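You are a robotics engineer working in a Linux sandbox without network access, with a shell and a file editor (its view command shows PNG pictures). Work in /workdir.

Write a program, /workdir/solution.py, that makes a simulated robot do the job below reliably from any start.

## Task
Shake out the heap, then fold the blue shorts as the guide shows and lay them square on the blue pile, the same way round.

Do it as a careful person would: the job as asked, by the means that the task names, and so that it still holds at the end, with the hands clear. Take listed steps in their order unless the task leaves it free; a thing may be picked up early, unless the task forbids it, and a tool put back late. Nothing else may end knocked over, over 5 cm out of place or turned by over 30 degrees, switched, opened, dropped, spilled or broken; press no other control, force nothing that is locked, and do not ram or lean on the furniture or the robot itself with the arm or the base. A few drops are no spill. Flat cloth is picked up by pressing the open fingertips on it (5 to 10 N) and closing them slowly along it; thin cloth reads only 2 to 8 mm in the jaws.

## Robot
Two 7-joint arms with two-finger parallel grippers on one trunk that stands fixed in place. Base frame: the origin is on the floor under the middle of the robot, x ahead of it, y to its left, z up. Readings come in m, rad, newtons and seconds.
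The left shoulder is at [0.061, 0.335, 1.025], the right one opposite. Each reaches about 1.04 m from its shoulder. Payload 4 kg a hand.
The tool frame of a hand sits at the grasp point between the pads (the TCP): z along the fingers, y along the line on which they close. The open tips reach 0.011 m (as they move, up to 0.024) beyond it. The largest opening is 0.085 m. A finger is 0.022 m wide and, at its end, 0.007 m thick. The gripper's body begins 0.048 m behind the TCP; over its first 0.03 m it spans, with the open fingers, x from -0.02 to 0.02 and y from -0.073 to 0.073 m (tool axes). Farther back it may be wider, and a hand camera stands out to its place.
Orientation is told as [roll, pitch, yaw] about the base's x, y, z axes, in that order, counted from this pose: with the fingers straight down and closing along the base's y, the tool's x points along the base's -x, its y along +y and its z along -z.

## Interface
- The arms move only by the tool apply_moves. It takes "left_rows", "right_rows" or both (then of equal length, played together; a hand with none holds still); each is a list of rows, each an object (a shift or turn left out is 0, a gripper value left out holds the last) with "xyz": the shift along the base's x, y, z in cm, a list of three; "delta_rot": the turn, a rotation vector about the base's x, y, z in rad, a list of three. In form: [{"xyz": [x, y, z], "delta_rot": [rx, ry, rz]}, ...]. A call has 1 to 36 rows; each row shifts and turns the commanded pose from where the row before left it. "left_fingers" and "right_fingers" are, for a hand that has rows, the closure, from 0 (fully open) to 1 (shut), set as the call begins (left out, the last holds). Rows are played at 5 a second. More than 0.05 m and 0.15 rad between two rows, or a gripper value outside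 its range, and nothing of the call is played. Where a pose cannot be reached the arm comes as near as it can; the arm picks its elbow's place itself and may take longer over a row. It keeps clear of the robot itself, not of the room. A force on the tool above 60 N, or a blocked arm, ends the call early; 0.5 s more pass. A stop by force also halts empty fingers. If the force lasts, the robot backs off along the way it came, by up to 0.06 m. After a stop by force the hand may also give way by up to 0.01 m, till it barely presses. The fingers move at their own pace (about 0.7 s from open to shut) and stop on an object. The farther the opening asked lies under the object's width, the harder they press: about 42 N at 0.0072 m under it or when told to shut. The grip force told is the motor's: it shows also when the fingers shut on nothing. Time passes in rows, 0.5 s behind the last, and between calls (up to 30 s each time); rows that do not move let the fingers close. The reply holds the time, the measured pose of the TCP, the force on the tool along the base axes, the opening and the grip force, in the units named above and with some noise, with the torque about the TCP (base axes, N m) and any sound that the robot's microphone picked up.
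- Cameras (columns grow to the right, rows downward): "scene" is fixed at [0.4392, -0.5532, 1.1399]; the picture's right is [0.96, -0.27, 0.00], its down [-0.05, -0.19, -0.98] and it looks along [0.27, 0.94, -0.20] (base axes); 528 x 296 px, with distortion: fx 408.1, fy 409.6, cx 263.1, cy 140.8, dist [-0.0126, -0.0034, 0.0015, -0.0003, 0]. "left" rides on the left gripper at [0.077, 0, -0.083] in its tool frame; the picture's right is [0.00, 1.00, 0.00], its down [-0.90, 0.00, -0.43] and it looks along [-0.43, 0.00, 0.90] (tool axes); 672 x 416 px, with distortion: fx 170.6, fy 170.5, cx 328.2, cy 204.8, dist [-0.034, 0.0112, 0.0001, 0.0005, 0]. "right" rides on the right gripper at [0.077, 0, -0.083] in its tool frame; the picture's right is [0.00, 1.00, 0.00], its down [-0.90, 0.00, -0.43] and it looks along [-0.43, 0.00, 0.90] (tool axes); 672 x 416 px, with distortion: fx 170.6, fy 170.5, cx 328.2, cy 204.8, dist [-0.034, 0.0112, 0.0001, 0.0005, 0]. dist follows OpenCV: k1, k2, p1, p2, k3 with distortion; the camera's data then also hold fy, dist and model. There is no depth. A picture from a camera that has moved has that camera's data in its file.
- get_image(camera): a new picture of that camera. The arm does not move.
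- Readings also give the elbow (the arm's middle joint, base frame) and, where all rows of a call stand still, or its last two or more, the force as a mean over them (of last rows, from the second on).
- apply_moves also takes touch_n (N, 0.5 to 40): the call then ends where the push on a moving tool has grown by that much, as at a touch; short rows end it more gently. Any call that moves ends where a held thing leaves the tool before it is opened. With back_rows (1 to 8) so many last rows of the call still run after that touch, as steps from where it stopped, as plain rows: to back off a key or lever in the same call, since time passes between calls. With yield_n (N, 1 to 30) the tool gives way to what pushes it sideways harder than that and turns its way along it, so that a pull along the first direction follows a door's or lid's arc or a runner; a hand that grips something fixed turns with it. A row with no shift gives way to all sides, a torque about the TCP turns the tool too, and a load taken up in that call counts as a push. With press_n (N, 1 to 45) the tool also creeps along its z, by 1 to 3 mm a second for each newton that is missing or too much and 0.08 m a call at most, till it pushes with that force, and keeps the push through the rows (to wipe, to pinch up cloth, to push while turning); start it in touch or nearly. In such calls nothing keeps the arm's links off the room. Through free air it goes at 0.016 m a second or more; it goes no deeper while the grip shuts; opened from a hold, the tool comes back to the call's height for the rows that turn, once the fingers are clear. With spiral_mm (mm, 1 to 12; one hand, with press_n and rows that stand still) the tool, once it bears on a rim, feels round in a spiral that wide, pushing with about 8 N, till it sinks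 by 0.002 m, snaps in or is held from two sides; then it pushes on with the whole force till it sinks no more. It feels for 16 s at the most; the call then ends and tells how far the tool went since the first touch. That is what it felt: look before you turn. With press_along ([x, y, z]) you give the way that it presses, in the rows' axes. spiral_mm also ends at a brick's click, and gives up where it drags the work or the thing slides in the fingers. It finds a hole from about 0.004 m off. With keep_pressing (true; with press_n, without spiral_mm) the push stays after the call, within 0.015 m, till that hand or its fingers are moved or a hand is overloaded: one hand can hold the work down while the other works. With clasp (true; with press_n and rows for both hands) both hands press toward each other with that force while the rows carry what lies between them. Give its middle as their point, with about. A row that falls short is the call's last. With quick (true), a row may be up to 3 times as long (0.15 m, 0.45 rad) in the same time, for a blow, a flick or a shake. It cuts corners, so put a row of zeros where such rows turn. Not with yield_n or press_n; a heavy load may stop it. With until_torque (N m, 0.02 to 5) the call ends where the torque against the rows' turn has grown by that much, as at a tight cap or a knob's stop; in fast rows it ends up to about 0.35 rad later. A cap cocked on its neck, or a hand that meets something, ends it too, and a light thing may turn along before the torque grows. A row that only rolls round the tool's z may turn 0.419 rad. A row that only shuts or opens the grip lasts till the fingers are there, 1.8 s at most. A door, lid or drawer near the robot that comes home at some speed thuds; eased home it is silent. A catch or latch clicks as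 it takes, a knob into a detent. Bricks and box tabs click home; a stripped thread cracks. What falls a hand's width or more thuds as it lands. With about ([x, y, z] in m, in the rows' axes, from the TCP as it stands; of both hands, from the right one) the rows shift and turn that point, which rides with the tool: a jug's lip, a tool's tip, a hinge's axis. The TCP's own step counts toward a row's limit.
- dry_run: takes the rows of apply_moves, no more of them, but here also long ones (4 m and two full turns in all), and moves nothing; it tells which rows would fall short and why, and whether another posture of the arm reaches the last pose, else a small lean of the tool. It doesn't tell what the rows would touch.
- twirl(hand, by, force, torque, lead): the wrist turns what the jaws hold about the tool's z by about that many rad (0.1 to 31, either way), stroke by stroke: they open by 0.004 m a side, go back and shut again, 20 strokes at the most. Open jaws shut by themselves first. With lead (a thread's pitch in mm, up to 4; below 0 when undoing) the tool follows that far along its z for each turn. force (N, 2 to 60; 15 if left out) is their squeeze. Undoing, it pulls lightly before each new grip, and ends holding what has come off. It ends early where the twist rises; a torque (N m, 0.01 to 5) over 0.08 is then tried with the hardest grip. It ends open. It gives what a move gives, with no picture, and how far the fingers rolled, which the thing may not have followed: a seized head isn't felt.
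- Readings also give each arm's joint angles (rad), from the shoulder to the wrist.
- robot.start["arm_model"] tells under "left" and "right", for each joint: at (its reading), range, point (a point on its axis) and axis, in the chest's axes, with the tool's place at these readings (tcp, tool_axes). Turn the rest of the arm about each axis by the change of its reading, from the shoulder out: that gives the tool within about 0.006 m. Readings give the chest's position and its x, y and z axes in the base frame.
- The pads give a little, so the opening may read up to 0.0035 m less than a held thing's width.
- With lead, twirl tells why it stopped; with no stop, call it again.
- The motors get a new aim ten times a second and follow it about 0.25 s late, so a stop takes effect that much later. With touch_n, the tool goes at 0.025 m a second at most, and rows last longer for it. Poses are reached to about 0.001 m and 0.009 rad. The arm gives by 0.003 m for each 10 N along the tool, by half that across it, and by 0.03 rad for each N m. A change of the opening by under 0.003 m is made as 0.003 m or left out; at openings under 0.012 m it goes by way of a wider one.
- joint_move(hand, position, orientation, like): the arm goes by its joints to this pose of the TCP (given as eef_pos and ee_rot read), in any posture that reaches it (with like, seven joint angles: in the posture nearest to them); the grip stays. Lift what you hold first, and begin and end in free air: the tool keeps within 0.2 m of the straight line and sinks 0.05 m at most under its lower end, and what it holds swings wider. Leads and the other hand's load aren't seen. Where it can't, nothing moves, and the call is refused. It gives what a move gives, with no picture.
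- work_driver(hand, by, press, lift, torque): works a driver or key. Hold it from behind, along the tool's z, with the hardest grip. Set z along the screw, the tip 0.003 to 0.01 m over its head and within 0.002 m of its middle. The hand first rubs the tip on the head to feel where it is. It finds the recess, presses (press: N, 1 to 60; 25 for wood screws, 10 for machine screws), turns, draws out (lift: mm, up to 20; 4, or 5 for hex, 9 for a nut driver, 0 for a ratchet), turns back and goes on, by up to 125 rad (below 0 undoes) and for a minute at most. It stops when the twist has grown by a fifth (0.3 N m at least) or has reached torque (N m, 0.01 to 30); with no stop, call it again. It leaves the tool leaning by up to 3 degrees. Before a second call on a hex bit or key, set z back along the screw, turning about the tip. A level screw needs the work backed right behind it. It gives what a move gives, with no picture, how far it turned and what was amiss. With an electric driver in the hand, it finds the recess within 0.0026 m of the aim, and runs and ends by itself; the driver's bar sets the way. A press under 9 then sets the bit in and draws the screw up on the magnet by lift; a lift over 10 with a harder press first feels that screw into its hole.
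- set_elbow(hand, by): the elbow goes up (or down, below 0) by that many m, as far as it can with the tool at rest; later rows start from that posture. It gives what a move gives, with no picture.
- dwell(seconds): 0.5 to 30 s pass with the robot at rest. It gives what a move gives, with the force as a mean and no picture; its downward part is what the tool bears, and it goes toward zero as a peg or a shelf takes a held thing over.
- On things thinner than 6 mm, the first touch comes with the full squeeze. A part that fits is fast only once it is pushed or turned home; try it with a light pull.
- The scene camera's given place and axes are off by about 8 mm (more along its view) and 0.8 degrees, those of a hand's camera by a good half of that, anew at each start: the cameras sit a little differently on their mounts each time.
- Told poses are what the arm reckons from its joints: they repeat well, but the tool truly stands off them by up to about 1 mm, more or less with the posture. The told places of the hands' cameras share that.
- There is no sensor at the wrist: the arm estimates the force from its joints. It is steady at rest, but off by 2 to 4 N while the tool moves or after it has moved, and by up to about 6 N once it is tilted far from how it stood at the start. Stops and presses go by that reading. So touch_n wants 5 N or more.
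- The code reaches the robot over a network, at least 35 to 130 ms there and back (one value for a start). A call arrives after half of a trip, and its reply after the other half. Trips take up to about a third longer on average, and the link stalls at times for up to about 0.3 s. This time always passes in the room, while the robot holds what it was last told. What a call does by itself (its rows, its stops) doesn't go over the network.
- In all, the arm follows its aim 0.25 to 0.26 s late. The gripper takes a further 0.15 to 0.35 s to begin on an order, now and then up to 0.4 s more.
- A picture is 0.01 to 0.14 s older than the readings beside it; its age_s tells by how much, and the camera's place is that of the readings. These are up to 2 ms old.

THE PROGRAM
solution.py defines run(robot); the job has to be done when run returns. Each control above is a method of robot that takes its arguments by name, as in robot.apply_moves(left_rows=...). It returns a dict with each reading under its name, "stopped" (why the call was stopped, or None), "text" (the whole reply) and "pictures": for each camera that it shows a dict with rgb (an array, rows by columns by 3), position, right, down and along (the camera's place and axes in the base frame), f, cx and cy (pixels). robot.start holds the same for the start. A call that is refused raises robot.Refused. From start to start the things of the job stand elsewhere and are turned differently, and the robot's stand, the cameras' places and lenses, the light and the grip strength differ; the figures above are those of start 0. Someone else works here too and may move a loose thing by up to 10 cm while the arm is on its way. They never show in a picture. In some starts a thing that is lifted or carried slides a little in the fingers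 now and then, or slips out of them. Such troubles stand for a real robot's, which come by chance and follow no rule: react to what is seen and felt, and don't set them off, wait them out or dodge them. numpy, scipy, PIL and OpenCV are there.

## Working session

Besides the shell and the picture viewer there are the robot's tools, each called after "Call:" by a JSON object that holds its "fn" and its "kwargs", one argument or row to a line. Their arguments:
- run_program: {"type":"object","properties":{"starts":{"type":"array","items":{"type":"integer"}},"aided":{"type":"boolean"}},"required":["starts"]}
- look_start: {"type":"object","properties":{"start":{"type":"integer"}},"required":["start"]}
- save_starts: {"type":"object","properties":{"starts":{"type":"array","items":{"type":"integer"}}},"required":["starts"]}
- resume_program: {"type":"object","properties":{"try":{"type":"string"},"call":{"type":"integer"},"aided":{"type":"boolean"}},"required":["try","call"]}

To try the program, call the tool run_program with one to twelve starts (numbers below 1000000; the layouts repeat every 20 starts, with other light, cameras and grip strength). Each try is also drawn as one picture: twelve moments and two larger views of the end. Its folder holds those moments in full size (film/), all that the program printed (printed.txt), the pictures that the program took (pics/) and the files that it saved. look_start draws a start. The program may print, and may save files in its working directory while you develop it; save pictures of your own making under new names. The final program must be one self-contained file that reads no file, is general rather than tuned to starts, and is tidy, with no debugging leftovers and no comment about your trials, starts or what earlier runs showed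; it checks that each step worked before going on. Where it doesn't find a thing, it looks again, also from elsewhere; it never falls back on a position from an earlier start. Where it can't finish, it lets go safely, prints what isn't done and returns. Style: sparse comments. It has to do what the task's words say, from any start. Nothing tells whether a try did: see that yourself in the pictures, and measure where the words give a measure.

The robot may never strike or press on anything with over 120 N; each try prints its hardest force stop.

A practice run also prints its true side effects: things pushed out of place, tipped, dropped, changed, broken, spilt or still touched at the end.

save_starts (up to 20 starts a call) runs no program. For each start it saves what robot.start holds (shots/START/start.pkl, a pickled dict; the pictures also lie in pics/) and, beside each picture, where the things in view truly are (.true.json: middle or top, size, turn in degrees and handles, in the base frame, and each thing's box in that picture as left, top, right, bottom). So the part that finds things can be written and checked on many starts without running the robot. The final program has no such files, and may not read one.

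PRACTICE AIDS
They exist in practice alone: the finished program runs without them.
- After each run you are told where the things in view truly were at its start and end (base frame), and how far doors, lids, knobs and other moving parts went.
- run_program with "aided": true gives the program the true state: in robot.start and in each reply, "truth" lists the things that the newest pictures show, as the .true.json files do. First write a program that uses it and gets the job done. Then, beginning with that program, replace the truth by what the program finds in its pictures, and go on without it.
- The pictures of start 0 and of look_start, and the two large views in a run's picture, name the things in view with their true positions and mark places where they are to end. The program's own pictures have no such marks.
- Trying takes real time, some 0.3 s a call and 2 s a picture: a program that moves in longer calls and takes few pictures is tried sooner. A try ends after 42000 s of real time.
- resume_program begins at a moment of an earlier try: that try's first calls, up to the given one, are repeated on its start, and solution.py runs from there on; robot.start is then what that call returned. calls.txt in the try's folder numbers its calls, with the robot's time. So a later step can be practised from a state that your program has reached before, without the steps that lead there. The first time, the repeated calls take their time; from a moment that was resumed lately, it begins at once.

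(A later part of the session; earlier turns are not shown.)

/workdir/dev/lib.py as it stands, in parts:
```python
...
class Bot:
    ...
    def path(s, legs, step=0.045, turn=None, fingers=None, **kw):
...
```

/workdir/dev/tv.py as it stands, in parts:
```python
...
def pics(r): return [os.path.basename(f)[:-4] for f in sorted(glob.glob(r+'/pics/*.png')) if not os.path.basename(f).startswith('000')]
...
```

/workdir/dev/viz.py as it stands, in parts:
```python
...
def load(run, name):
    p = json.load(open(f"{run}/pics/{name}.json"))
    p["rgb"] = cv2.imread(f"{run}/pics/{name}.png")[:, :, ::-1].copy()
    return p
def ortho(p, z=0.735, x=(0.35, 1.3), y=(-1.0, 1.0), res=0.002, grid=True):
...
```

Call:
{"fn": "run_program", "kwargs": {
  "starts": [0,1,2,3,4,5,6,7,8,9,16,17],
  "aided": true
}}

```text
start 0: the program ran to its end; ended at 301 s after 114 calls; force stops 0; side effects: none; picture: runs/019_start0/film.png
truly, at the start (base frame, m): blue shorts middle [0.641, 0.435, 0.767], its own corners (two of the hem, then the upper outer ends) [[0.619, 0.484, 0.736], [0.604, 0.354, 0.736], [0.617, 0.365, 0.763], [0.591, 0.42, 0.737]], the middle of its top edge [0.672, 0.358, 0.803], 21% lying open; folded blue shorts middle [0.688, -0.013, 0.759], turned -66.0 degrees; folded blue shorts middle [0.669, -0.005, 0.743], turned -67.0 degrees
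truly, at the end (base frame, m): blue shorts middle [0.67, 0.003, 0.778], its own corners (two of the hem, then the upper outer ends) [[0.801, -0.113, 0.772], [0.76, -0.133, 0.768], [0.827, 0.035, 0.791], [0.82, 0.03, 0.782]], the middle of its top edge [0.744, 0.189, 0.773], 31% lying open; folded blue shorts middle [0.687, -0.012, 0.759], turned -66.0 degrees; folded blue shorts middle [0.669, -0.005, 0.743], turned -67.0 degrees
#0 t=0 0 {'waist': 'a', 'mid': 0.75, 'tilt': 0.7} begin pick_up shake_out @91(0.67) hang_by @119(0.62) spread #48 t=138 TROUBLE stopped in row 6 (right hand): the arm was blocked; the commanded pose recover shake_out @184(0.61) hang_by @211(0.69) spread @236(0.87) fold_legs @261(0.43) fold_onto_pile smooth | LACK real 4020

start 1: the program ran to its end; ended at 308 s after 102 calls; force stops 0; side effects: keep shorts is still touched; picture: runs/019_start1/film.png
truly, at the start (base frame, m): blue shorts middle [0.641, 0.435, 0.767], its own corners (two of the hem, then the upper outer ends) [[0.62, 0.484, 0.736], [0.604, 0.354, 0.736], [0.617, 0.365, 0.763], [0.591, 0.42, 0.737]], the middle of its top edge [0.672, 0.358, 0.803], 21% lying open; folded blue shorts middle [0.639, -0.03, 0.759], turned -91.0 degrees; folded blue shorts middle [0.628, -0.035, 0.743], turned -92.0 degrees
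truly, at the end (base frame, m): blue shorts middle [0.544, -0.189, 1.224], its own corners (two of the hem, then the upper outer ends) [[0.511, -0.325, 1.066], [0.595, -0.307, 1.184], [0.518, -0.17, 1.148], [0.53, -0.285, 1.116]], the middle of its top edge [0.51, -0.131, 1.096], 15% lying open
#0 t=0 1 {'waist': 'b', 'mid': 1.07, 'tilt': 0.9} begin pick_up shake_out @91(0.49) spread @116(0.89) fold_legs @140(0.43) fold_onto_pile pick_up shake_out #66 t=175 TROUBLE a hand did not get to the cloth recover shake_out #73 t=200 TROUBLE a hand did not get to the cloth recover shake_out #80 t=224 TROUBLE a hand did not get to the cloth recover shake_out #87 t=248 TROUBLE a hand did not get to the cloth recover shake_out #94 t=273 TROUBLE a hand did not get to the cloth recover shake_out #101 t=296 TROUBLE a hand did not get to the cloth recover shake_out | LACK real 3898

start 2: the program ran to its end; ended at 303 s after 116 calls; force stops 0; side effects: none; picture: runs/019_start2/film.png
truly, at the start (base frame, m): blue shorts middle [0.641, 0.435, 0.767], its own corners (two of the hem, then the upper outer ends) [[0.62, 0.484, 0.736], [0.604, 0.354, 0.736], [0.617, 0.365, 0.763], [0.591, 0.42, 0.737]], the middle of its top edge [0.672, 0.358, 0.803], 21% lying open; folded blue shorts middle [0.668, 0.08, 0.759], turned -83.0 degrees; folded blue shorts middle [0.659, 0.079, 0.743], turned -84.0 degrees
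truly, at the end (base frame, m): blue shorts middle [0.694, -0.354, 0.743], its own corners (two of the hem, then the upper outer ends) [[0.908, -0.082, 0.75], [0.897, -0.569, 0.736], [0.464, -0.535, 0.745], [0.471, -0.188, 0.742]], the middle of its top edge [0.464, -0.362, 0.739], 75% lying open; folded blue shorts middle [0.668, 0.08, 0.759], turned -83.0 degrees; folded blue shorts middle [0.659, 0.079, 0.743], turned -84.0 degrees
#0 t=0 2 {'waist': 'c', 'mid': 0.75, 'tilt': 0.7} begin pick_up shake_out @97(0.57) spread @118(0.82) hang_by @142(0.73) hang_by @171(0.58) pick_up shake_out @228(0.73) spread @251(0.79) hang_by @277(0.77) spread @302(0.75) spread | LACK real 3942

start 3: the program ran to its end; ended at 306 s after 119 calls; force stops 0; side effects: keep shorts is still touched; picture: runs/019_start3/film.png
truly, at the start (base frame, m): blue shorts middle [0.641, 0.435, 0.767], its own corners (two of the hem, then the upper outer ends) [[0.619, 0.484, 0.736], [0.604, 0.354, 0.736], [0.617, 0.365, 0.763], [0.591, 0.42, 0.737]], the middle of its top edge [0.672, 0.358, 0.803], 21% lying open; folded blue shorts middle [0.653, -0.045, 0.759], turned -97.0 degrees; folded blue shorts middle [0.642, -0.041, 0.743], turned -98.0 degrees
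truly, at the end (base frame, m): blue shorts middle [0.37, -0.43, 0.769], its own corners (two of the hem, then the upper outer ends) [[0.352, -0.17, 0.999], [0.32, -0.656, 0.984], [0.431, -0.618, 0.561], [0.406, -0.236, 0.564]], the middle of its top edge [0.405, -0.425, 0.545], 24% lying open; folded blue shorts middle [0.653, -0.044, 0.759], turned -98.0 degrees; folded blue shorts middle [0.642, -0.04, 0.743], turned -99.0 degrees
#0 t=0 3 {'waist': 'a', 'mid': 1.07, 'tilt': 0.9} begin pick_up shake_out @93(0.52) hang_by @118(0.67) spread @140(0.90) spread @165(0.87) spread @191(0.87) hang_by @220(0.72) pick_up #90 t=228 TROUBLE a pinch caught no cloth recover @233(0.72) pick_up shake_out @286(0.50) hang_by | LACK real 3827

start 4: the program ran to its end; ended at 300 s after 122 calls; force stops 0; side effects: none; picture: runs/019_start4/film.png
truly, at the start (base frame, m): blue shorts middle [0.641, 0.435, 0.767], its own corners (two of the hem, then the upper outer ends) [[0.619, 0.484, 0.736], [0.604, 0.354, 0.736], [0.617, 0.365, 0.763], [0.591, 0.42, 0.737]], the middle of its top edge [0.672, 0.358, 0.803], 21% lying open; folded blue shorts middle [0.658, -0.049, 0.759], turned -99.0 degrees; folded blue shorts middle [0.649, -0.044, 0.743], turned -100.0 degrees
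truly, at the end (base frame, m): blue shorts middle [0.673, -0.462, 0.742], its own corners (two of the hem, then the upper outer ends) [[0.862, -0.143, 0.772], [0.86, -0.702, 0.766], [0.462, -0.659, 0.744], [0.453, -0.293, 0.754]], the middle of its top edge [0.456, -0.466, 0.741], 71% lying open; folded blue shorts middle [0.658, -0.049, 0.759], turned -99.0 degrees; folded blue shorts middle [0.649, -0.044, 0.743], turned -100.0 degrees
#0 t=0 4 {'waist': 'b', 'mid': 0.75, 'tilt': 0.7} begin pick_up shake_out @92(0.46) hang_by #35 t=98 TROUBLE stopped in row 1 (left hand): the held thing left the tool; the comman recover @102(0.40) pick_up shake_out @151(0.44) pick_up shake_out @202(0.49) hang_by @228(0.49) spread @254(0.34) pick_up shake_out @300(0.71) spread | LACK real 3977

start 5: the program ran to its end; ended at 302 s after 117 calls; force stops 0; side effects: none; picture: runs/019_start5/film.png
truly, at the start (base frame, m): blue shorts middle [0.641, 0.435, 0.767], its own corners (two of the hem, then the upper outer ends) [[0.619, 0.484, 0.736], [0.604, 0.354, 0.736], [0.617, 0.365, 0.763], [0.591, 0.42, 0.737]], the middle of its top edge [0.672, 0.358, 0.803], 21% lying open; folded blue shorts middle [0.667, 0.056, 0.759], turned -82.0 degrees; folded blue shorts middle [0.659, 0.055, 0.743], turned -83.0 degrees
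truly, at the end (base frame, m): blue shorts middle [0.752, -0.307, 0.743], its own corners (two of the hem, then the upper outer ends) [[0.519, -0.127, 0.753], [0.866, -0.681, 0.737], [0.588, -0.308, 0.748], [0.823, -0.042, 0.746]], the middle of its top edge [0.714, -0.171, 0.745], 56% lying open; folded blue shorts middle [0.667, 0.056, 0.759], turned -82.0 degrees; folded blue shorts middle [0.659, 0.055, 0.743], turned -83.0 degrees
#0 t=0 5 {'waist': 'c', 'mid': 1.07, 'tilt': 0.9} begin pick_up shake_out @95(0.59) spread @116(0.85) hang_by @145(0.70) hang_by @173(0.55) pick_up shake_out @222(0.75) spread @247(0.85) hang_by @274(0.70) hang_by @302(0.56) pick_up | LACK real 3854

start 6: the program ran to its end; ended at 301 s after 120 calls; force stops 0; side effects: keep shorts is still touched; picture: runs/019_start6/film.png
truly, at the start (base frame, m): blue shorts middle [0.641, 0.435, 0.767], its own corners (two of the hem, then the upper outer ends) [[0.62, 0.484, 0.736], [0.604, 0.354, 0.736], [0.617, 0.365, 0.763], [0.591, 0.42, 0.737]], the middle of its top edge [0.672, 0.358, 0.803], 21% lying open; folded blue shorts middle [0.682, -0.024, 0.759], turned -81.0 degrees; folded blue shorts middle [0.673, -0.023, 0.743], turned -82.0 degrees
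truly, at the end (base frame, m): blue shorts middle [0.646, 0.449, 0.778], its own corners (two of the hem, then the upper outer ends) [[0.709, 0.705, 1.003], [0.535, 0.192, 0.747], [0.631, 0.193, 0.741], [0.54, 0.536, 0.737]], the middle of its top edge [0.576, 0.374, 0.737], 36% lying open; folded blue shorts middle [0.674, -0.023, 0.743], turned -82.0 degrees; folded blue shorts middle [0.682, -0.024, 0.759], turned -81.0 degrees
#0 t=0 6 {'waist': 'a', 'mid': 0.75, 'tilt': 0.7} begin pick_up shake_out @90(0.51) hang_by @116(0.70) spread @138(0.88) fold_legs @163(0.43) fold_onto_pile smooth @210 take_off_pile shake_out #93 t=226 TROUBLE the cloth left the fingers recover @228(0.32) pick_up take_off_pile shake_out #112 t=277 TROUBLE the cloth left the fingers recover shake_out | LACK real 3797

start 7: the program ran to its end; ended at 311 s after 107 calls; force stops 0; side effects: keep shorts is still touched; picture: runs/019_start7/film.png
truly, at the start (base frame, m): blue shorts middle [0.641, 0.435, 0.767], its own corners (two of the hem, then the upper outer ends) [[0.619, 0.484, 0.736], [0.604, 0.354, 0.736], [0.617, 0.365, 0.763], [0.591, 0.42, 0.737]], the middle of its top edge [0.672, 0.358, 0.803], 21% lying open; folded blue shorts middle [0.668, 0.022, 0.759], turned -94.0 degrees; folded blue shorts middle [0.656, 0.02, 0.743], turned -95.0 degrees
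truly, at the end (base frame, m): blue shorts middle [0.534, -0.095, 1.247], its own corners (two of the hem, then the upper outer ends) [[0.48, -0.146, 1.056], [0.561, -0.208, 1.142], [0.538, -0.08, 1.166], [0.545, -0.117, 1.107]], the middle of its top edge [0.516, -0.008, 1.18], 14% lying open
#0 t=0 7 {'waist': 'b', 'mid': 1.07, 'tilt': 0.9} begin pick_up shake_out @93(0.50) hang_by @122(0.64) spread @144(0.91) fold_legs @168(0.44) fold_onto_pile pick_up shake_out #78 t=201 TROUBLE a hand did not get to the cloth recover shake_out #85 t=225 TROUBLE a hand did not get to the cloth recover shake_out #92 t=250 TROUBLE a hand did not get to the cloth recover shake_out #99 t=275 TROUBLE a hand did not get to the cloth recover shake_out #106 t=298 TROUBLE a hand did not get to the cloth recover shake_out | LACK real 4292

start 8: the program ran to its end; ended at 302 s after 116 calls; force stops 0; side effects: keep shorts is still touched; picture: runs/019_start8/film.png
truly, at the start (base frame, m): blue shorts middle [0.641, 0.435, 0.767], its own corners (two of the hem, then the upper outer ends) [[0.619, 0.484, 0.736], [0.604, 0.354, 0.736], [0.617, 0.365, 0.763], [0.591, 0.42, 0.737]], the middle of its top edge [0.672, 0.358, 0.803], 21% lying open; folded blue shorts middle [0.67, 0.033, 0.759], turned -88.0 degrees; folded blue shorts middle [0.659, 0.029, 0.743], turned -89.0 degrees
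truly, at the end (base frame, m): blue shorts middle [0.692, -0.374, 0.742], its own corners (two of the hem, then the upper outer ends) [[0.921, -0.096, 0.753], [0.88, -0.609, 0.737], [0.461, -0.552, 0.744], [0.471, -0.239, 0.742]], the middle of its top edge [0.463, -0.391, 0.737], 82% lying open; folded blue shorts middle [0.67, 0.033, 0.759], turned -88.0 degrees; folded blue shorts middle [0.659, 0.029, 0.743], turned -89.0 degrees
#0 t=0 8 {'waist': 'c', 'mid': 0.75, 'tilt': 0.7} begin pick_up shake_out #18 t=57 TROUBLE the cloth left the fingers recover @60(0.27) pick_up shake_out @134(0.60) hang_by @158(0.62) spread @179(0.55) hang_by @207(0.56) spread #86 t=216 TROUBLE the cloth left the fingers recover shake_out @258(0.60) hang_by @283(0.71) spread | LACK real 4013

start 9: the program ran to its end; ended at 308 s after 120 calls; force stops 0; side effects: keep shorts is still touched; picture: runs/019_start9/film.png
truly, at the start (base frame, m): blue shorts middle [0.641, 0.435, 0.767], its own corners (two of the hem, then the upper outer ends) [[0.619, 0.484, 0.736], [0.604, 0.354, 0.736], [0.617, 0.365, 0.763], [0.591, 0.42, 0.737]], the middle of its top edge [0.672, 0.358, 0.803], 21% lying open; folded blue shorts middle [0.662, -0.026, 0.759], turned -85.0 degrees; folded blue shorts middle [0.653, -0.028, 0.743], turned -86.0 degrees
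truly, at the end (base frame, m): blue shorts middle [0.669, -0.417, 0.742], its own corners (two of the hem, then the upper outer ends) [[0.917, -0.644, 0.754], [0.89, -0.121, 0.751], [0.481, -0.245, 0.738], [0.489, -0.616, 0.736]], the middle of its top edge [0.462, -0.434, 0.737], 84% lying open; folded blue shorts middle [0.661, -0.024, 0.759], turned -86.0 degrees
#0 t=0 9 {'waist': 'a', 'mid': 1.07, 'tilt': 0.9} begin pick_up shake_out #10 t=34 TROUBLE the cloth left the fingers recover @36(0.28) pick_up shake_out @112(0.62) hang_by @136(0.72) spread @158(0.88) fold_legs @186(0.44) fold_onto_pile pick_up shake_out @239(0.61) hang_by @266(0.75) spread @291(0.88) spread | LACK real 3851

start 16: the program ran to its end; ended at 188 s after 76 calls; force stops 0; side effects: none; picture: runs/019_start16/film.png
truly, at the start (base frame, m): blue shorts middle [0.641, 0.435, 0.767], its own corners (two of the hem, then the upper outer ends) [[0.62, 0.484, 0.736], [0.604, 0.354, 0.736], [0.617, 0.365, 0.763], [0.591, 0.42, 0.737]], the middle of its top edge [0.672, 0.358, 0.803], 21% lying open; folded blue shorts middle [0.666, -0.045, 0.759], turned -103.0 degrees; folded blue shorts middle [0.66, -0.038, 0.743], turned -104.0 degrees
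truly, at the end (base frame, m): blue shorts middle [0.65, -0.011, 0.777], its own corners (two of the hem, then the upper outer ends) [[0.669, -0.155, 0.798], [0.631, -0.176, 0.769], [0.796, -0.069, 0.789], [0.8, -0.097, 0.769]], the middle of its top edge [0.826, 0.075, 0.769], 32% lying open; folded blue shorts middle [0.665, -0.041, 0.759], turned -104.0 degrees; folded blue shorts middle [0.66, -0.038, 0.743], turned -104.0 degrees
#0 t=0 16 {'waist': 'b', 'mid': 0.75, 'tilt': 0.7} begin pick_up shake_out @96(0.74) spread @117(0.90) fold_legs @140(0.44) fold_onto_pile smooth @187 | OK real 2843

start 17: the program ran to its end; ended at 303 s after 113 calls; force stops 0; side effects: keep shorts is still touched; picture: runs/019_start17/film.png
truly, at the start (base frame, m): blue shorts middle [0.641, 0.435, 0.767], its own corners (two of the hem, then the upper outer ends) [[0.62, 0.484, 0.736], [0.604, 0.354, 0.736], [0.617, 0.365, 0.763], [0.591, 0.42, 0.737]], the middle of its top edge [0.672, 0.358, 0.803], 21% lying open; folded blue shorts middle [0.631, 0.004, 0.759], turned -91.0 degrees; folded blue shorts middle [0.62, -0.002, 0.743], turned -92.0 degrees
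truly, at the end (base frame, m): blue shorts middle [0.732, -0.448, 0.77], its own corners (two of the hem, then the upper outer ends) [[0.511, -0.28, 0.744], [0.859, -0.669, 0.946], [0.834, -0.321, 0.784], [0.651, -0.226, 0.737]], the middle of its top edge [0.745, -0.283, 0.737], 44% lying open; folded blue shorts middle [0.631, 0.004, 0.759], turned -91.0 degrees; folded blue shorts middle [0.62, -0.002, 0.743], turned -92.0 degrees
#0 t=0 17 {'waist': 'c', 'mid': 1.07, 'tilt': 0.9} begin pick_up shake_out @96(0.73) spread @120(0.76) hang_by @146(0.75) hang_by @170(0.56) pick_up shake_out @225(0.41) pick_up shake_out @275(0.35) pick_up shake_out | LACK real 3948
```

```bash
cd /workdir && python3 dev/tv.py 019 '0:survey,1:survey,7:survey,16:survey,6:survey' - 0.0022 5 && for s in 0 1 7 16 6 9; do echo "--- $s"; grep -E " (waist|nowaist|fold1|fold2|hang2|laid2|placed|tips|heap|trailed) p" runs/019_start$s/log.txt | cut -c1-260; done
```

```text
--- 0
#6 t=21 heap p1 left [0.604, 0.282]
#13 t=43 trailed p2 [0.554, 0.39] 0.0
#21 t=66 trailed p3 [0.618, -0.324] 0.0
#32 t=91 waist p6 [0.576, -0.343, -0.432] 1.0 [[0.001, 0.148], [0.003, -0.186]] False None [[0.232, 0.27], [0.424, -0.205]]
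#32 t=91 nowaist p6 1.0
#32 t=91 tips p6 {'left': [0.9, -0.195], 'right': [0.875, -0.707]}
#43 t=119 waist p9 [0.545, -0.331, -0.415] 1.0 [[0.004, 0.142], [0.005, -0.185]] False None [[0.245, 0.264], [0.462, -0.197]]
#53 t=158 trailed p10 [0.702, -0.228] 0.0
#64 t=184 nowaist p13 0.285
#64 t=184 tips p13 {'left': [0.882, -0.146], 'right': [0.446, -0.654]}
#75 t=211 waist p16 [0.476, -0.438, -0.03] 0.971 [[0.007, 0.189], [0.009, -0.188]] True [[0.28, 0.004], [0.28, 0.004]] [[0.39, 0.315], [0.426, -0.289]]
#85 t=236 waist p19 [0.46, -0.44, 0.05] 0.997 [[0.022, 0.187], [0.007, -0.19]] True [[0.441, 0.041], [0.427, -0.008]] [[0.474, 0.284], [0.458, -0.253]]
#85 t=236 fold1 p19 {'left': [0.484, -0.438], 'right': [0.871, -0.403]} {'left': 0.06, 'right': 0.085} [[-0.819, 0.504], [0.066, 0.332]]
#97 t=261 fold2 p23 [0.775, -0.235, 3.842] [[0.599, -0.383], [0.745, -0.592]] [0.148, 0.255, 0.468, 0.965]
#104 t=274 hang2 p24 0.204 [6.8, 6.5]
#106 t=278 laid2 p25 0.004
--- 1
#6 t=22 heap p1 left [0.598, 0.286]
#13 t=44 trailed p2 [0.616, 0.332] 0.0
#21 t=69 trailed p3 [0.58, -0.332] 0.0
#32 t=91 waist p6 [0.622, -0.412, -0.159] 0.999 [[0.006, 0.181], [0.009, -0.191]] True None [[0.228, 0.269], [0.301, -0.287]]
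#42 t=116 waist p9 [0.46, -0.44, 0.03] 0.94 [[0.003, 0.195], [0.008, -0.181]] True [[0.443, 0.038], [0.425, -0.017]] [[0.464, 0.286], [0.444, -0.254]]
#42 t=116 fold1 p9 {'left': [0.484, -0.439], 'right': [0.871, -0.418]} {'left': 0.06, 'right': 0.085} [[-0.52, 0.856], [0.048, 0.316]]
#54 t=140 fold2 p13 [0.774, -0.18, 3.842] None [0.122, 0.258, 0.472, 0.958]
#57 t=143 heap p15 right [0.602, -0.324]
#63 t=168 trailed p16 [0.696, -0.494] 0.0
#70 t=194 trailed p17 [0.684, -0.544] 0.0
#77 t=218 trailed p18 [0.688, -0.554] 0.0
#84 t=242 trailed p19 [0.704, -0.564] 0.0
#91 t=267 trailed p20 [0.694, -0.562] 0.0
#98 t=291 trailed p21 [0.692, -0.552] 0.0
--- 7
#6 t=21 heap p1 left [0.606, 0.284]
#13 t=42 trailed p2 [0.6, 0.344] 0.0
#21 t=66 trailed p3 [0.676, -0.326] 0.0
#32 t=93 nowaist p6 0.428
#32 t=93 tips p6 {'left': [0.638, -0.146], 'right': [0.874, -0.696]}
#43 t=122 waist p9 [0.532, -0.498, 0.257] 0.971 [[0.007, 0.187], [0.007, -0.19]] True None [[0.432, 0.284], [0.276, -0.273]]
#53 t=144 waist p12 [0.45, -0.402, 0.008] 1.0 [[0.015, 0.183], [-0.004, -0.184]] True [[0.448, 0.05], [0.432, 0.001]] [[0.466, 0.295], [0.461, -0.242]]
#53 t=144 fold1 p12 {'left': [0.474, -0.4], 'right': [0.868, -0.374]} {'left': 0.06, 'right': 0.085} [[-0.508, 0.845], [0.052, 0.322]]
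#65 t=168 fold2 p16 [0.773, -0.159, 3.842] None [0.123, 0.271, 0.48, 0.977]
#68 t=171 heap p18 right [0.616, -0.294]
#75 t=194 trailed p19 [0.758, -0.554] 0.0
#82 t=219 trailed p20 [0.76, -0.53] 0.0
#89 t=244 trailed p21 [0.752, -0.53] 0.0
#96 t=269 trailed p22 [0.762, -0.51] 0.0
#103 t=294 trailed p23 [0.718, -0.512] 0.0
--- 16
#6 t=20 heap p1 left [0.598, 0.29]
#13 t=45 trailed p2 [0.568, 0.354] 0.0
#21 t=72 trailed p3 [0.528, -0.234] 0.0
#32 t=96 waist p6 [0.476, -0.445, -0.03] 0.931 [[0.003, 0.18], [0.006, -0.185]] True [[0.274, -0.001], [0.274, -0.001]] [[0.413, 0.306], [0.41, -0.301]]
#42 t=117 waist p9 [0.448, -0.441, 0.003] 0.948 [[0.004, 0.178], [0.022, -0.18]] True [[0.44, 0.051], [0.423, -0.001]] [[0.444, 0.297], [0.453, -0.23]]
#42 t=117 fold1 p9 {'left': [0.472, -0.439], 'right': [0.858, -0.416]} {'left': 0.06, 'right': 0.085} [[-0.832, 0.514], [0.049, 0.321]]
#54 t=140 fold2 p13 [0.775, -0.198, 3.842] [[0.593, -0.355], [0.74, -0.569]] [0.142, 0.259, 0.449, 0.979]
#61 t=153 hang2 p14 0.205 [7.2, 7.2]
#63 t=160 laid2 p15 0.006
#76 t=187 placed p18 [0.001, -0.012, 0.005, -0.007, 0.006, -0.005, -0.014, -0.013] 1.0
--- 6
#6 t=20 heap p1 left [0.596, 0.29]
#13 t=41 trailed p2 [0.712, 0.38] 0.0
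#21 t=67 trailed p3 [0.604, -0.314] 0.0
#32 t=90 nowaist p6 0.331
#32 t=90 tips p6 {'left': [0.896, -0.152], 'right': [0.628, -0.728]}
#43 t=116 waist p9 [0.506, -0.404, -0.114] 0.953 [[0.007, 0.189], [0.005, -0.18]] True [[0.281, 0.005], [0.281, 0.005]] [[0.336, 0.316], [0.425, -0.28]]
#53 t=138 waist p12 [0.462, -0.445, 0.062] 0.958 [[0.018, 0.194], [-0.001, -0.173]] True [[0.442, 0.046], [0.438, 0.008]] [[0.462, 0.292], [0.47, -0.239]]
#53 t=138 fold1 p12 {'left': [0.486, -0.442], 'right': [0.878, -0.394]} {'left': 0.06, 'right': 0.083} [[-0.819, 0.504], [0.129, 0.318]]
#65 t=163 fold2 p16 [0.774, -0.22, 3.842] [[0.604, -0.366], [0.751, -0.563]] [0.141, 0.246, 0.472, 0.951]
#72 t=177 hang2 p17 0.194 [7.8, 9.2]
#74 t=183 laid2 p18 0.002
#87 t=210 placed p21 [0.006, 0.008, 0.055, -0.009, -0.003, -0.011, -0.008, -0.008] 1.0
#108 t=260 trailed p27 [0.486, -0.288] 0.0
#117 t=295 trailed p29 [0.536, 0.194] 0.08
--- 9
#6 t=21 heap p1 left [0.602, 0.278]
#14 t=36 nowaist p4 0.588
#16 t=40 heap p5 left [0.492, 0.182]
#22 t=62 trailed p6 [0.672, 0.31] 0.0
#30 t=86 trailed p7 [0.646, -0.268] 0.0
#41 t=112 nowaist p10 0.308
#41 t=112 tips p10 {'left': [0.84, -0.144], 'right': [0.46, -0.666]}
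#52 t=136 waist p13 [0.47, -0.451, -0.011] 1.0 [[0.002, 0.179], [0.011, -0.194]] True [[0.282, 0.005], [0.282, 0.005]] [[0.401, 0.328], [0.435, -0.289]]
#62 t=158 waist p16 [0.462, -0.435, 0.089] 0.98 [[0.03, 0.187], [-0.003, -0.179]] True [[0.455, 0.032], [0.437, -0.007]] [[0.486, 0.281], [0.458, -0.258]]
#62 t=158 fold1 p16 {'left': [0.486, -0.432], 'right': [0.883, -0.385]} {'left': 0.06, 'right': 0.085} [[-0.514, 0.851], [0.139, 0.334]]
#74 t=186 fold2 p20 [0.774, -0.217, 3.842] None [0.119, 0.26, 0.476, 0.962]
#77 t=189 heap p22 right [0.782, -0.208]
#84 t=213 trailed p23 [0.666, -0.374] 0.0
#95 t=239 nowaist p26 0.161
#95 t=239 tips p26 {'left': [0.88, -0.172], 'right': [0.43, -0.562]}
#106 t=266 waist p29 [0.494, -0.474, 0.141] 0.936 [[-0.002, 0.179], [-0.004, -0.168]] True [[0.283, 0.001], [0.283, 0.001]] [[0.442, 0.314], [0.394, -0.335]]
#116 t=291 waist p32 [0.467, -0.437, 0.052] 0.991 [[0.006, 0.178], [-0.004, -0.171]] True [[0.44, 0.055], [0.425, -0.014]] [[0.453, 0.306], [0.45, -0.261]]
```

View /workdir/v/b.png

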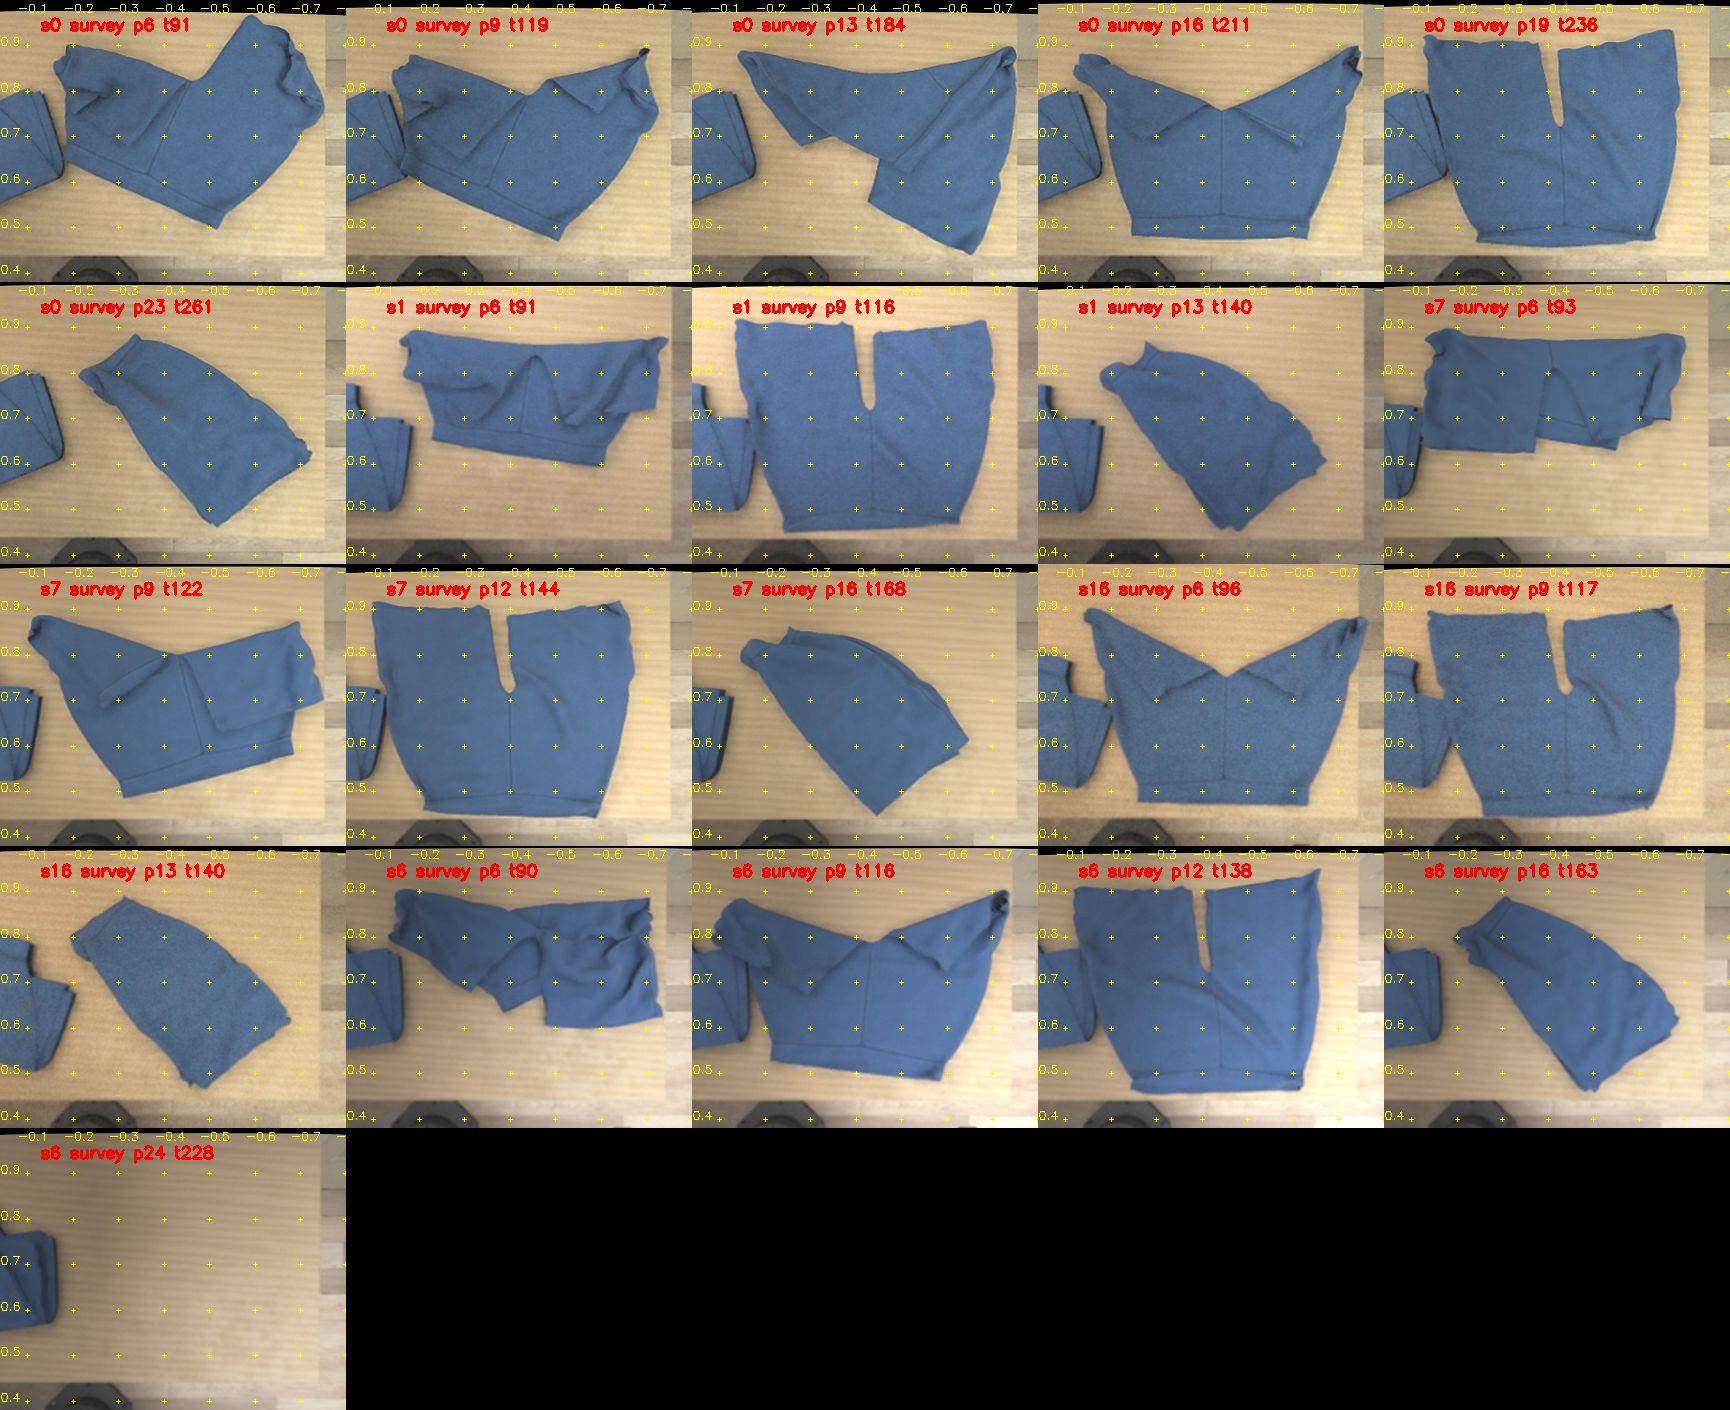

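```bash
cd /workdir && python3 dev/tv.py 019 '0:fold2,1:fold2,7:fold2,16:fold2,6:fold2,9:fold2' 0.42,0.94,-0.74,-0.12 0.001 3 && cp v/b.png v/c.png && python3 dev/tv.py 019 '0:hang1,1:hang1,7:hang1,16:hang1,6:hang1,9:hang1' 0.42,0.77,-0.74,-0.12 0.001 3
```

```text
(no output)
```

View /workdir/v/c.png

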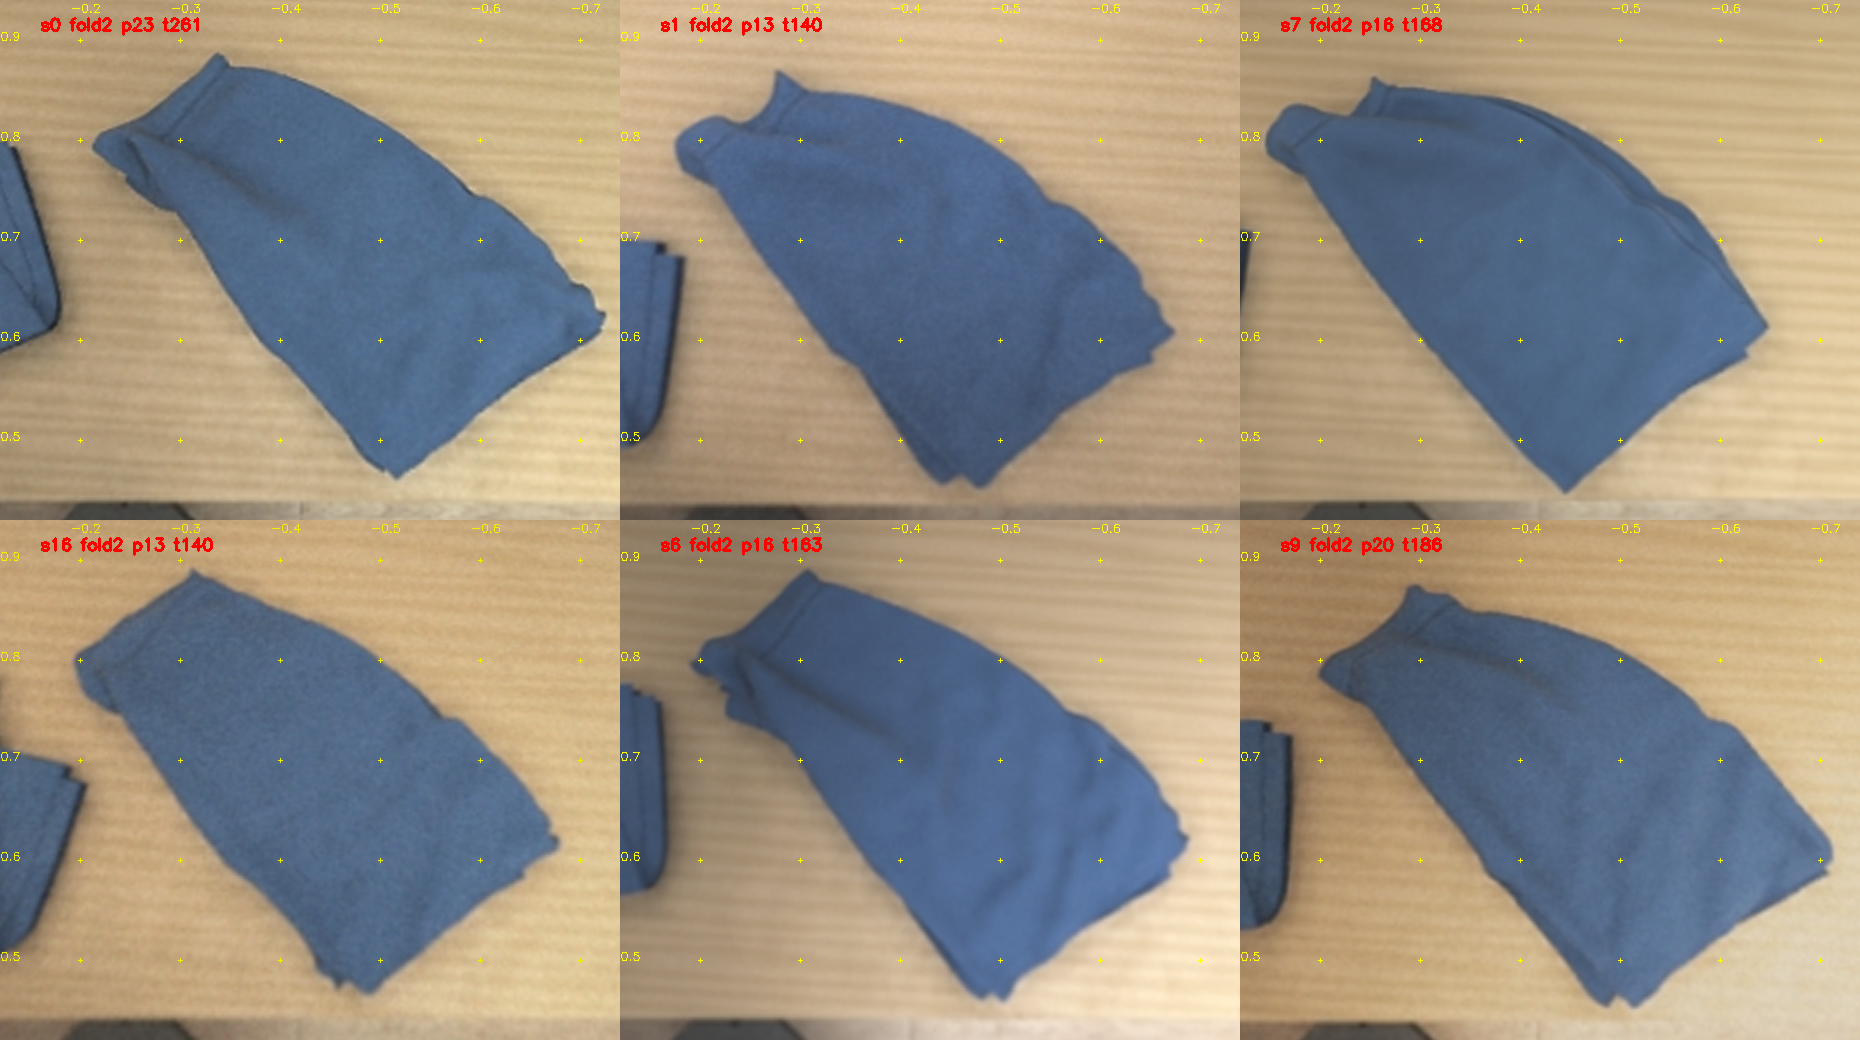

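View /workdir/v/b.png

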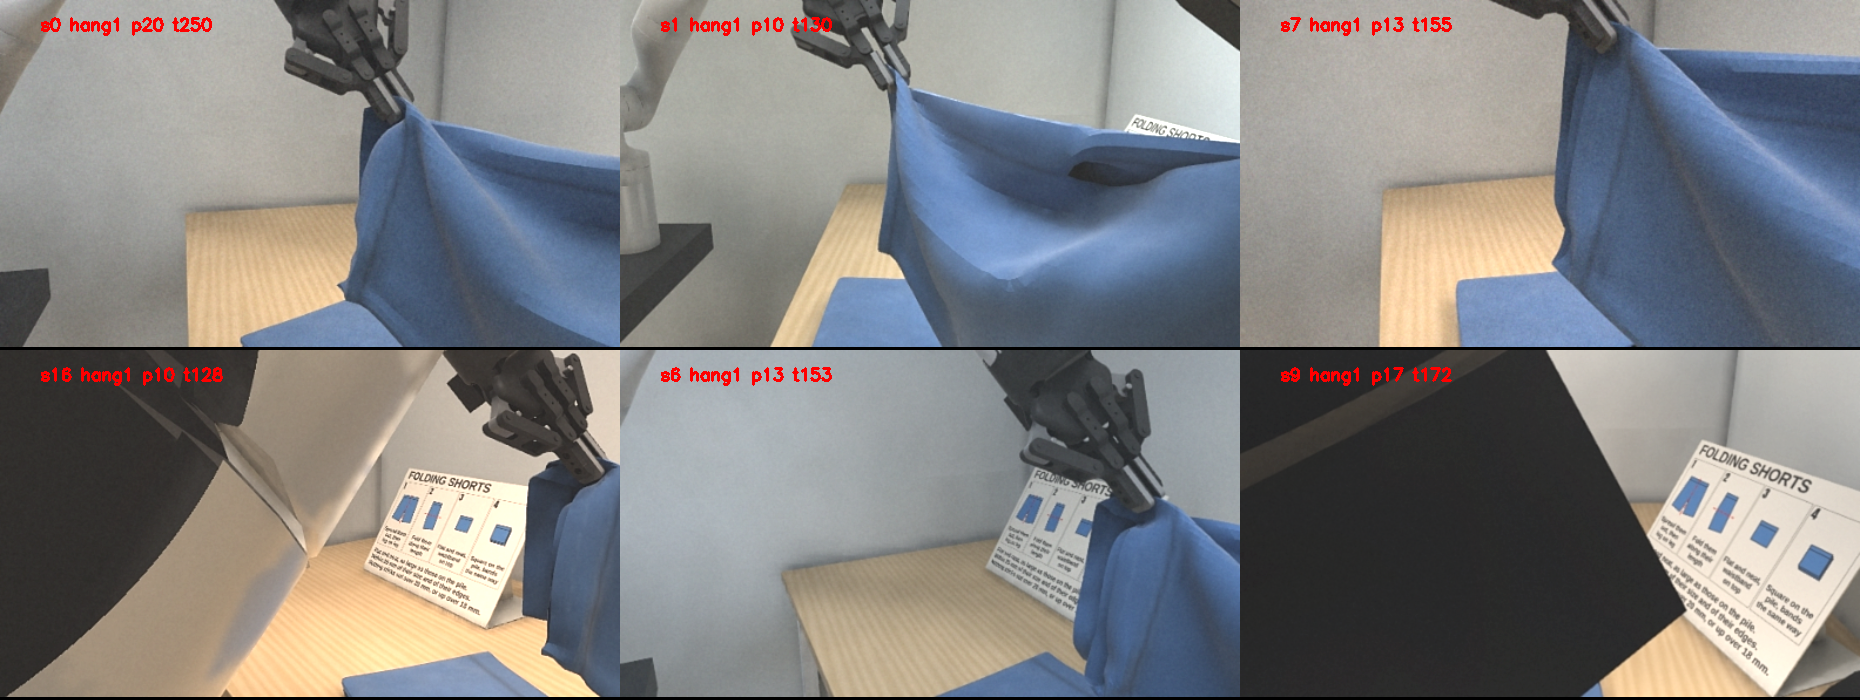

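```bash
cd /workdir && ls runs/019_start16/pics | tail -12 | tr '\n' ' '; python3 - <<'EOF'
import sys,glob,os; sys.path.insert(0,'dev')
from viz import *
import tv
a=[]
for r,idx in (('runs/019_start16',(14,15,17,18)),('runs/019_start6',(17,18,20,21))):
    ps=tv.pics(r)
    for i in idx:
        nm=ps[i]; p=load(r,nm); im=p['rgb'][:,:,::-1]
        if 'scene' in nm: im=cv2.resize(im,(560,314),interpolation=cv2.INTER_CUBIC); im=np.vstack([im,np.zeros((106,560,3),np.uint8)])
        else: im=cv2.resize(ortho(p,z=0.78,x=[0.46,0.46+0.42],y=[p['position'][1]-0.28,p['position'][1]+0.28],res=0.001),(560,420))
        a.append(cv2.convertScaleAbs(np.ascontiguousarray(im),alpha=170/max(60,np.percentile(im.mean(2),75))))
a=[a[i] for i in (0,2,3,4,6,7)]
cv2.imwrite('v/b.png',np.vstack([np.hstack(a[i:i+3]) for i in range(0,len(a),3)]))
EOF
grep -A1 " placed p" runs/019_start16/log.txt runs/019_start6/log.txt | cut -c1-300
```

```text
071_right.json 071_right.png 079_scene.json 079_scene.png 081_scene.json 081_scene.png 094_left.json 094_left.png 095_left.json 095_left.png 096_scene.json 096_scene.png runs/019_start16/log.txt:#76 t=187 placed p18 [0.001, -0.012, 0.005, -0.007, 0.006, -0.005, -0.014, -0.013] 1.0
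runs/019_start16/log.txt-#76 t=187     true [[0.669, -0.155, 0.798], [0.631, -0.176, 0.769], [0.796, -0.069, 0.789], [0.8, -0.097, 0.769]] [0.826, 0.075, 0.769] 0.32 0.798
--
runs/019_start6/log.txt:#87 t=210 placed p21 [0.006, 0.008, 0.055, -0.009, -0.003, -0.011, -0.008, -0.008] 1.0
runs/019_start6/log.txt-#87 t=210     true [[0.716, 0.096, 0.768], [0.728, -0.143, 0.77], [0.814, -0.002, 0.779], [0.783, 0.124, 0.768]] [0.783, 0.169, 0.778] 0.32 0.805
```

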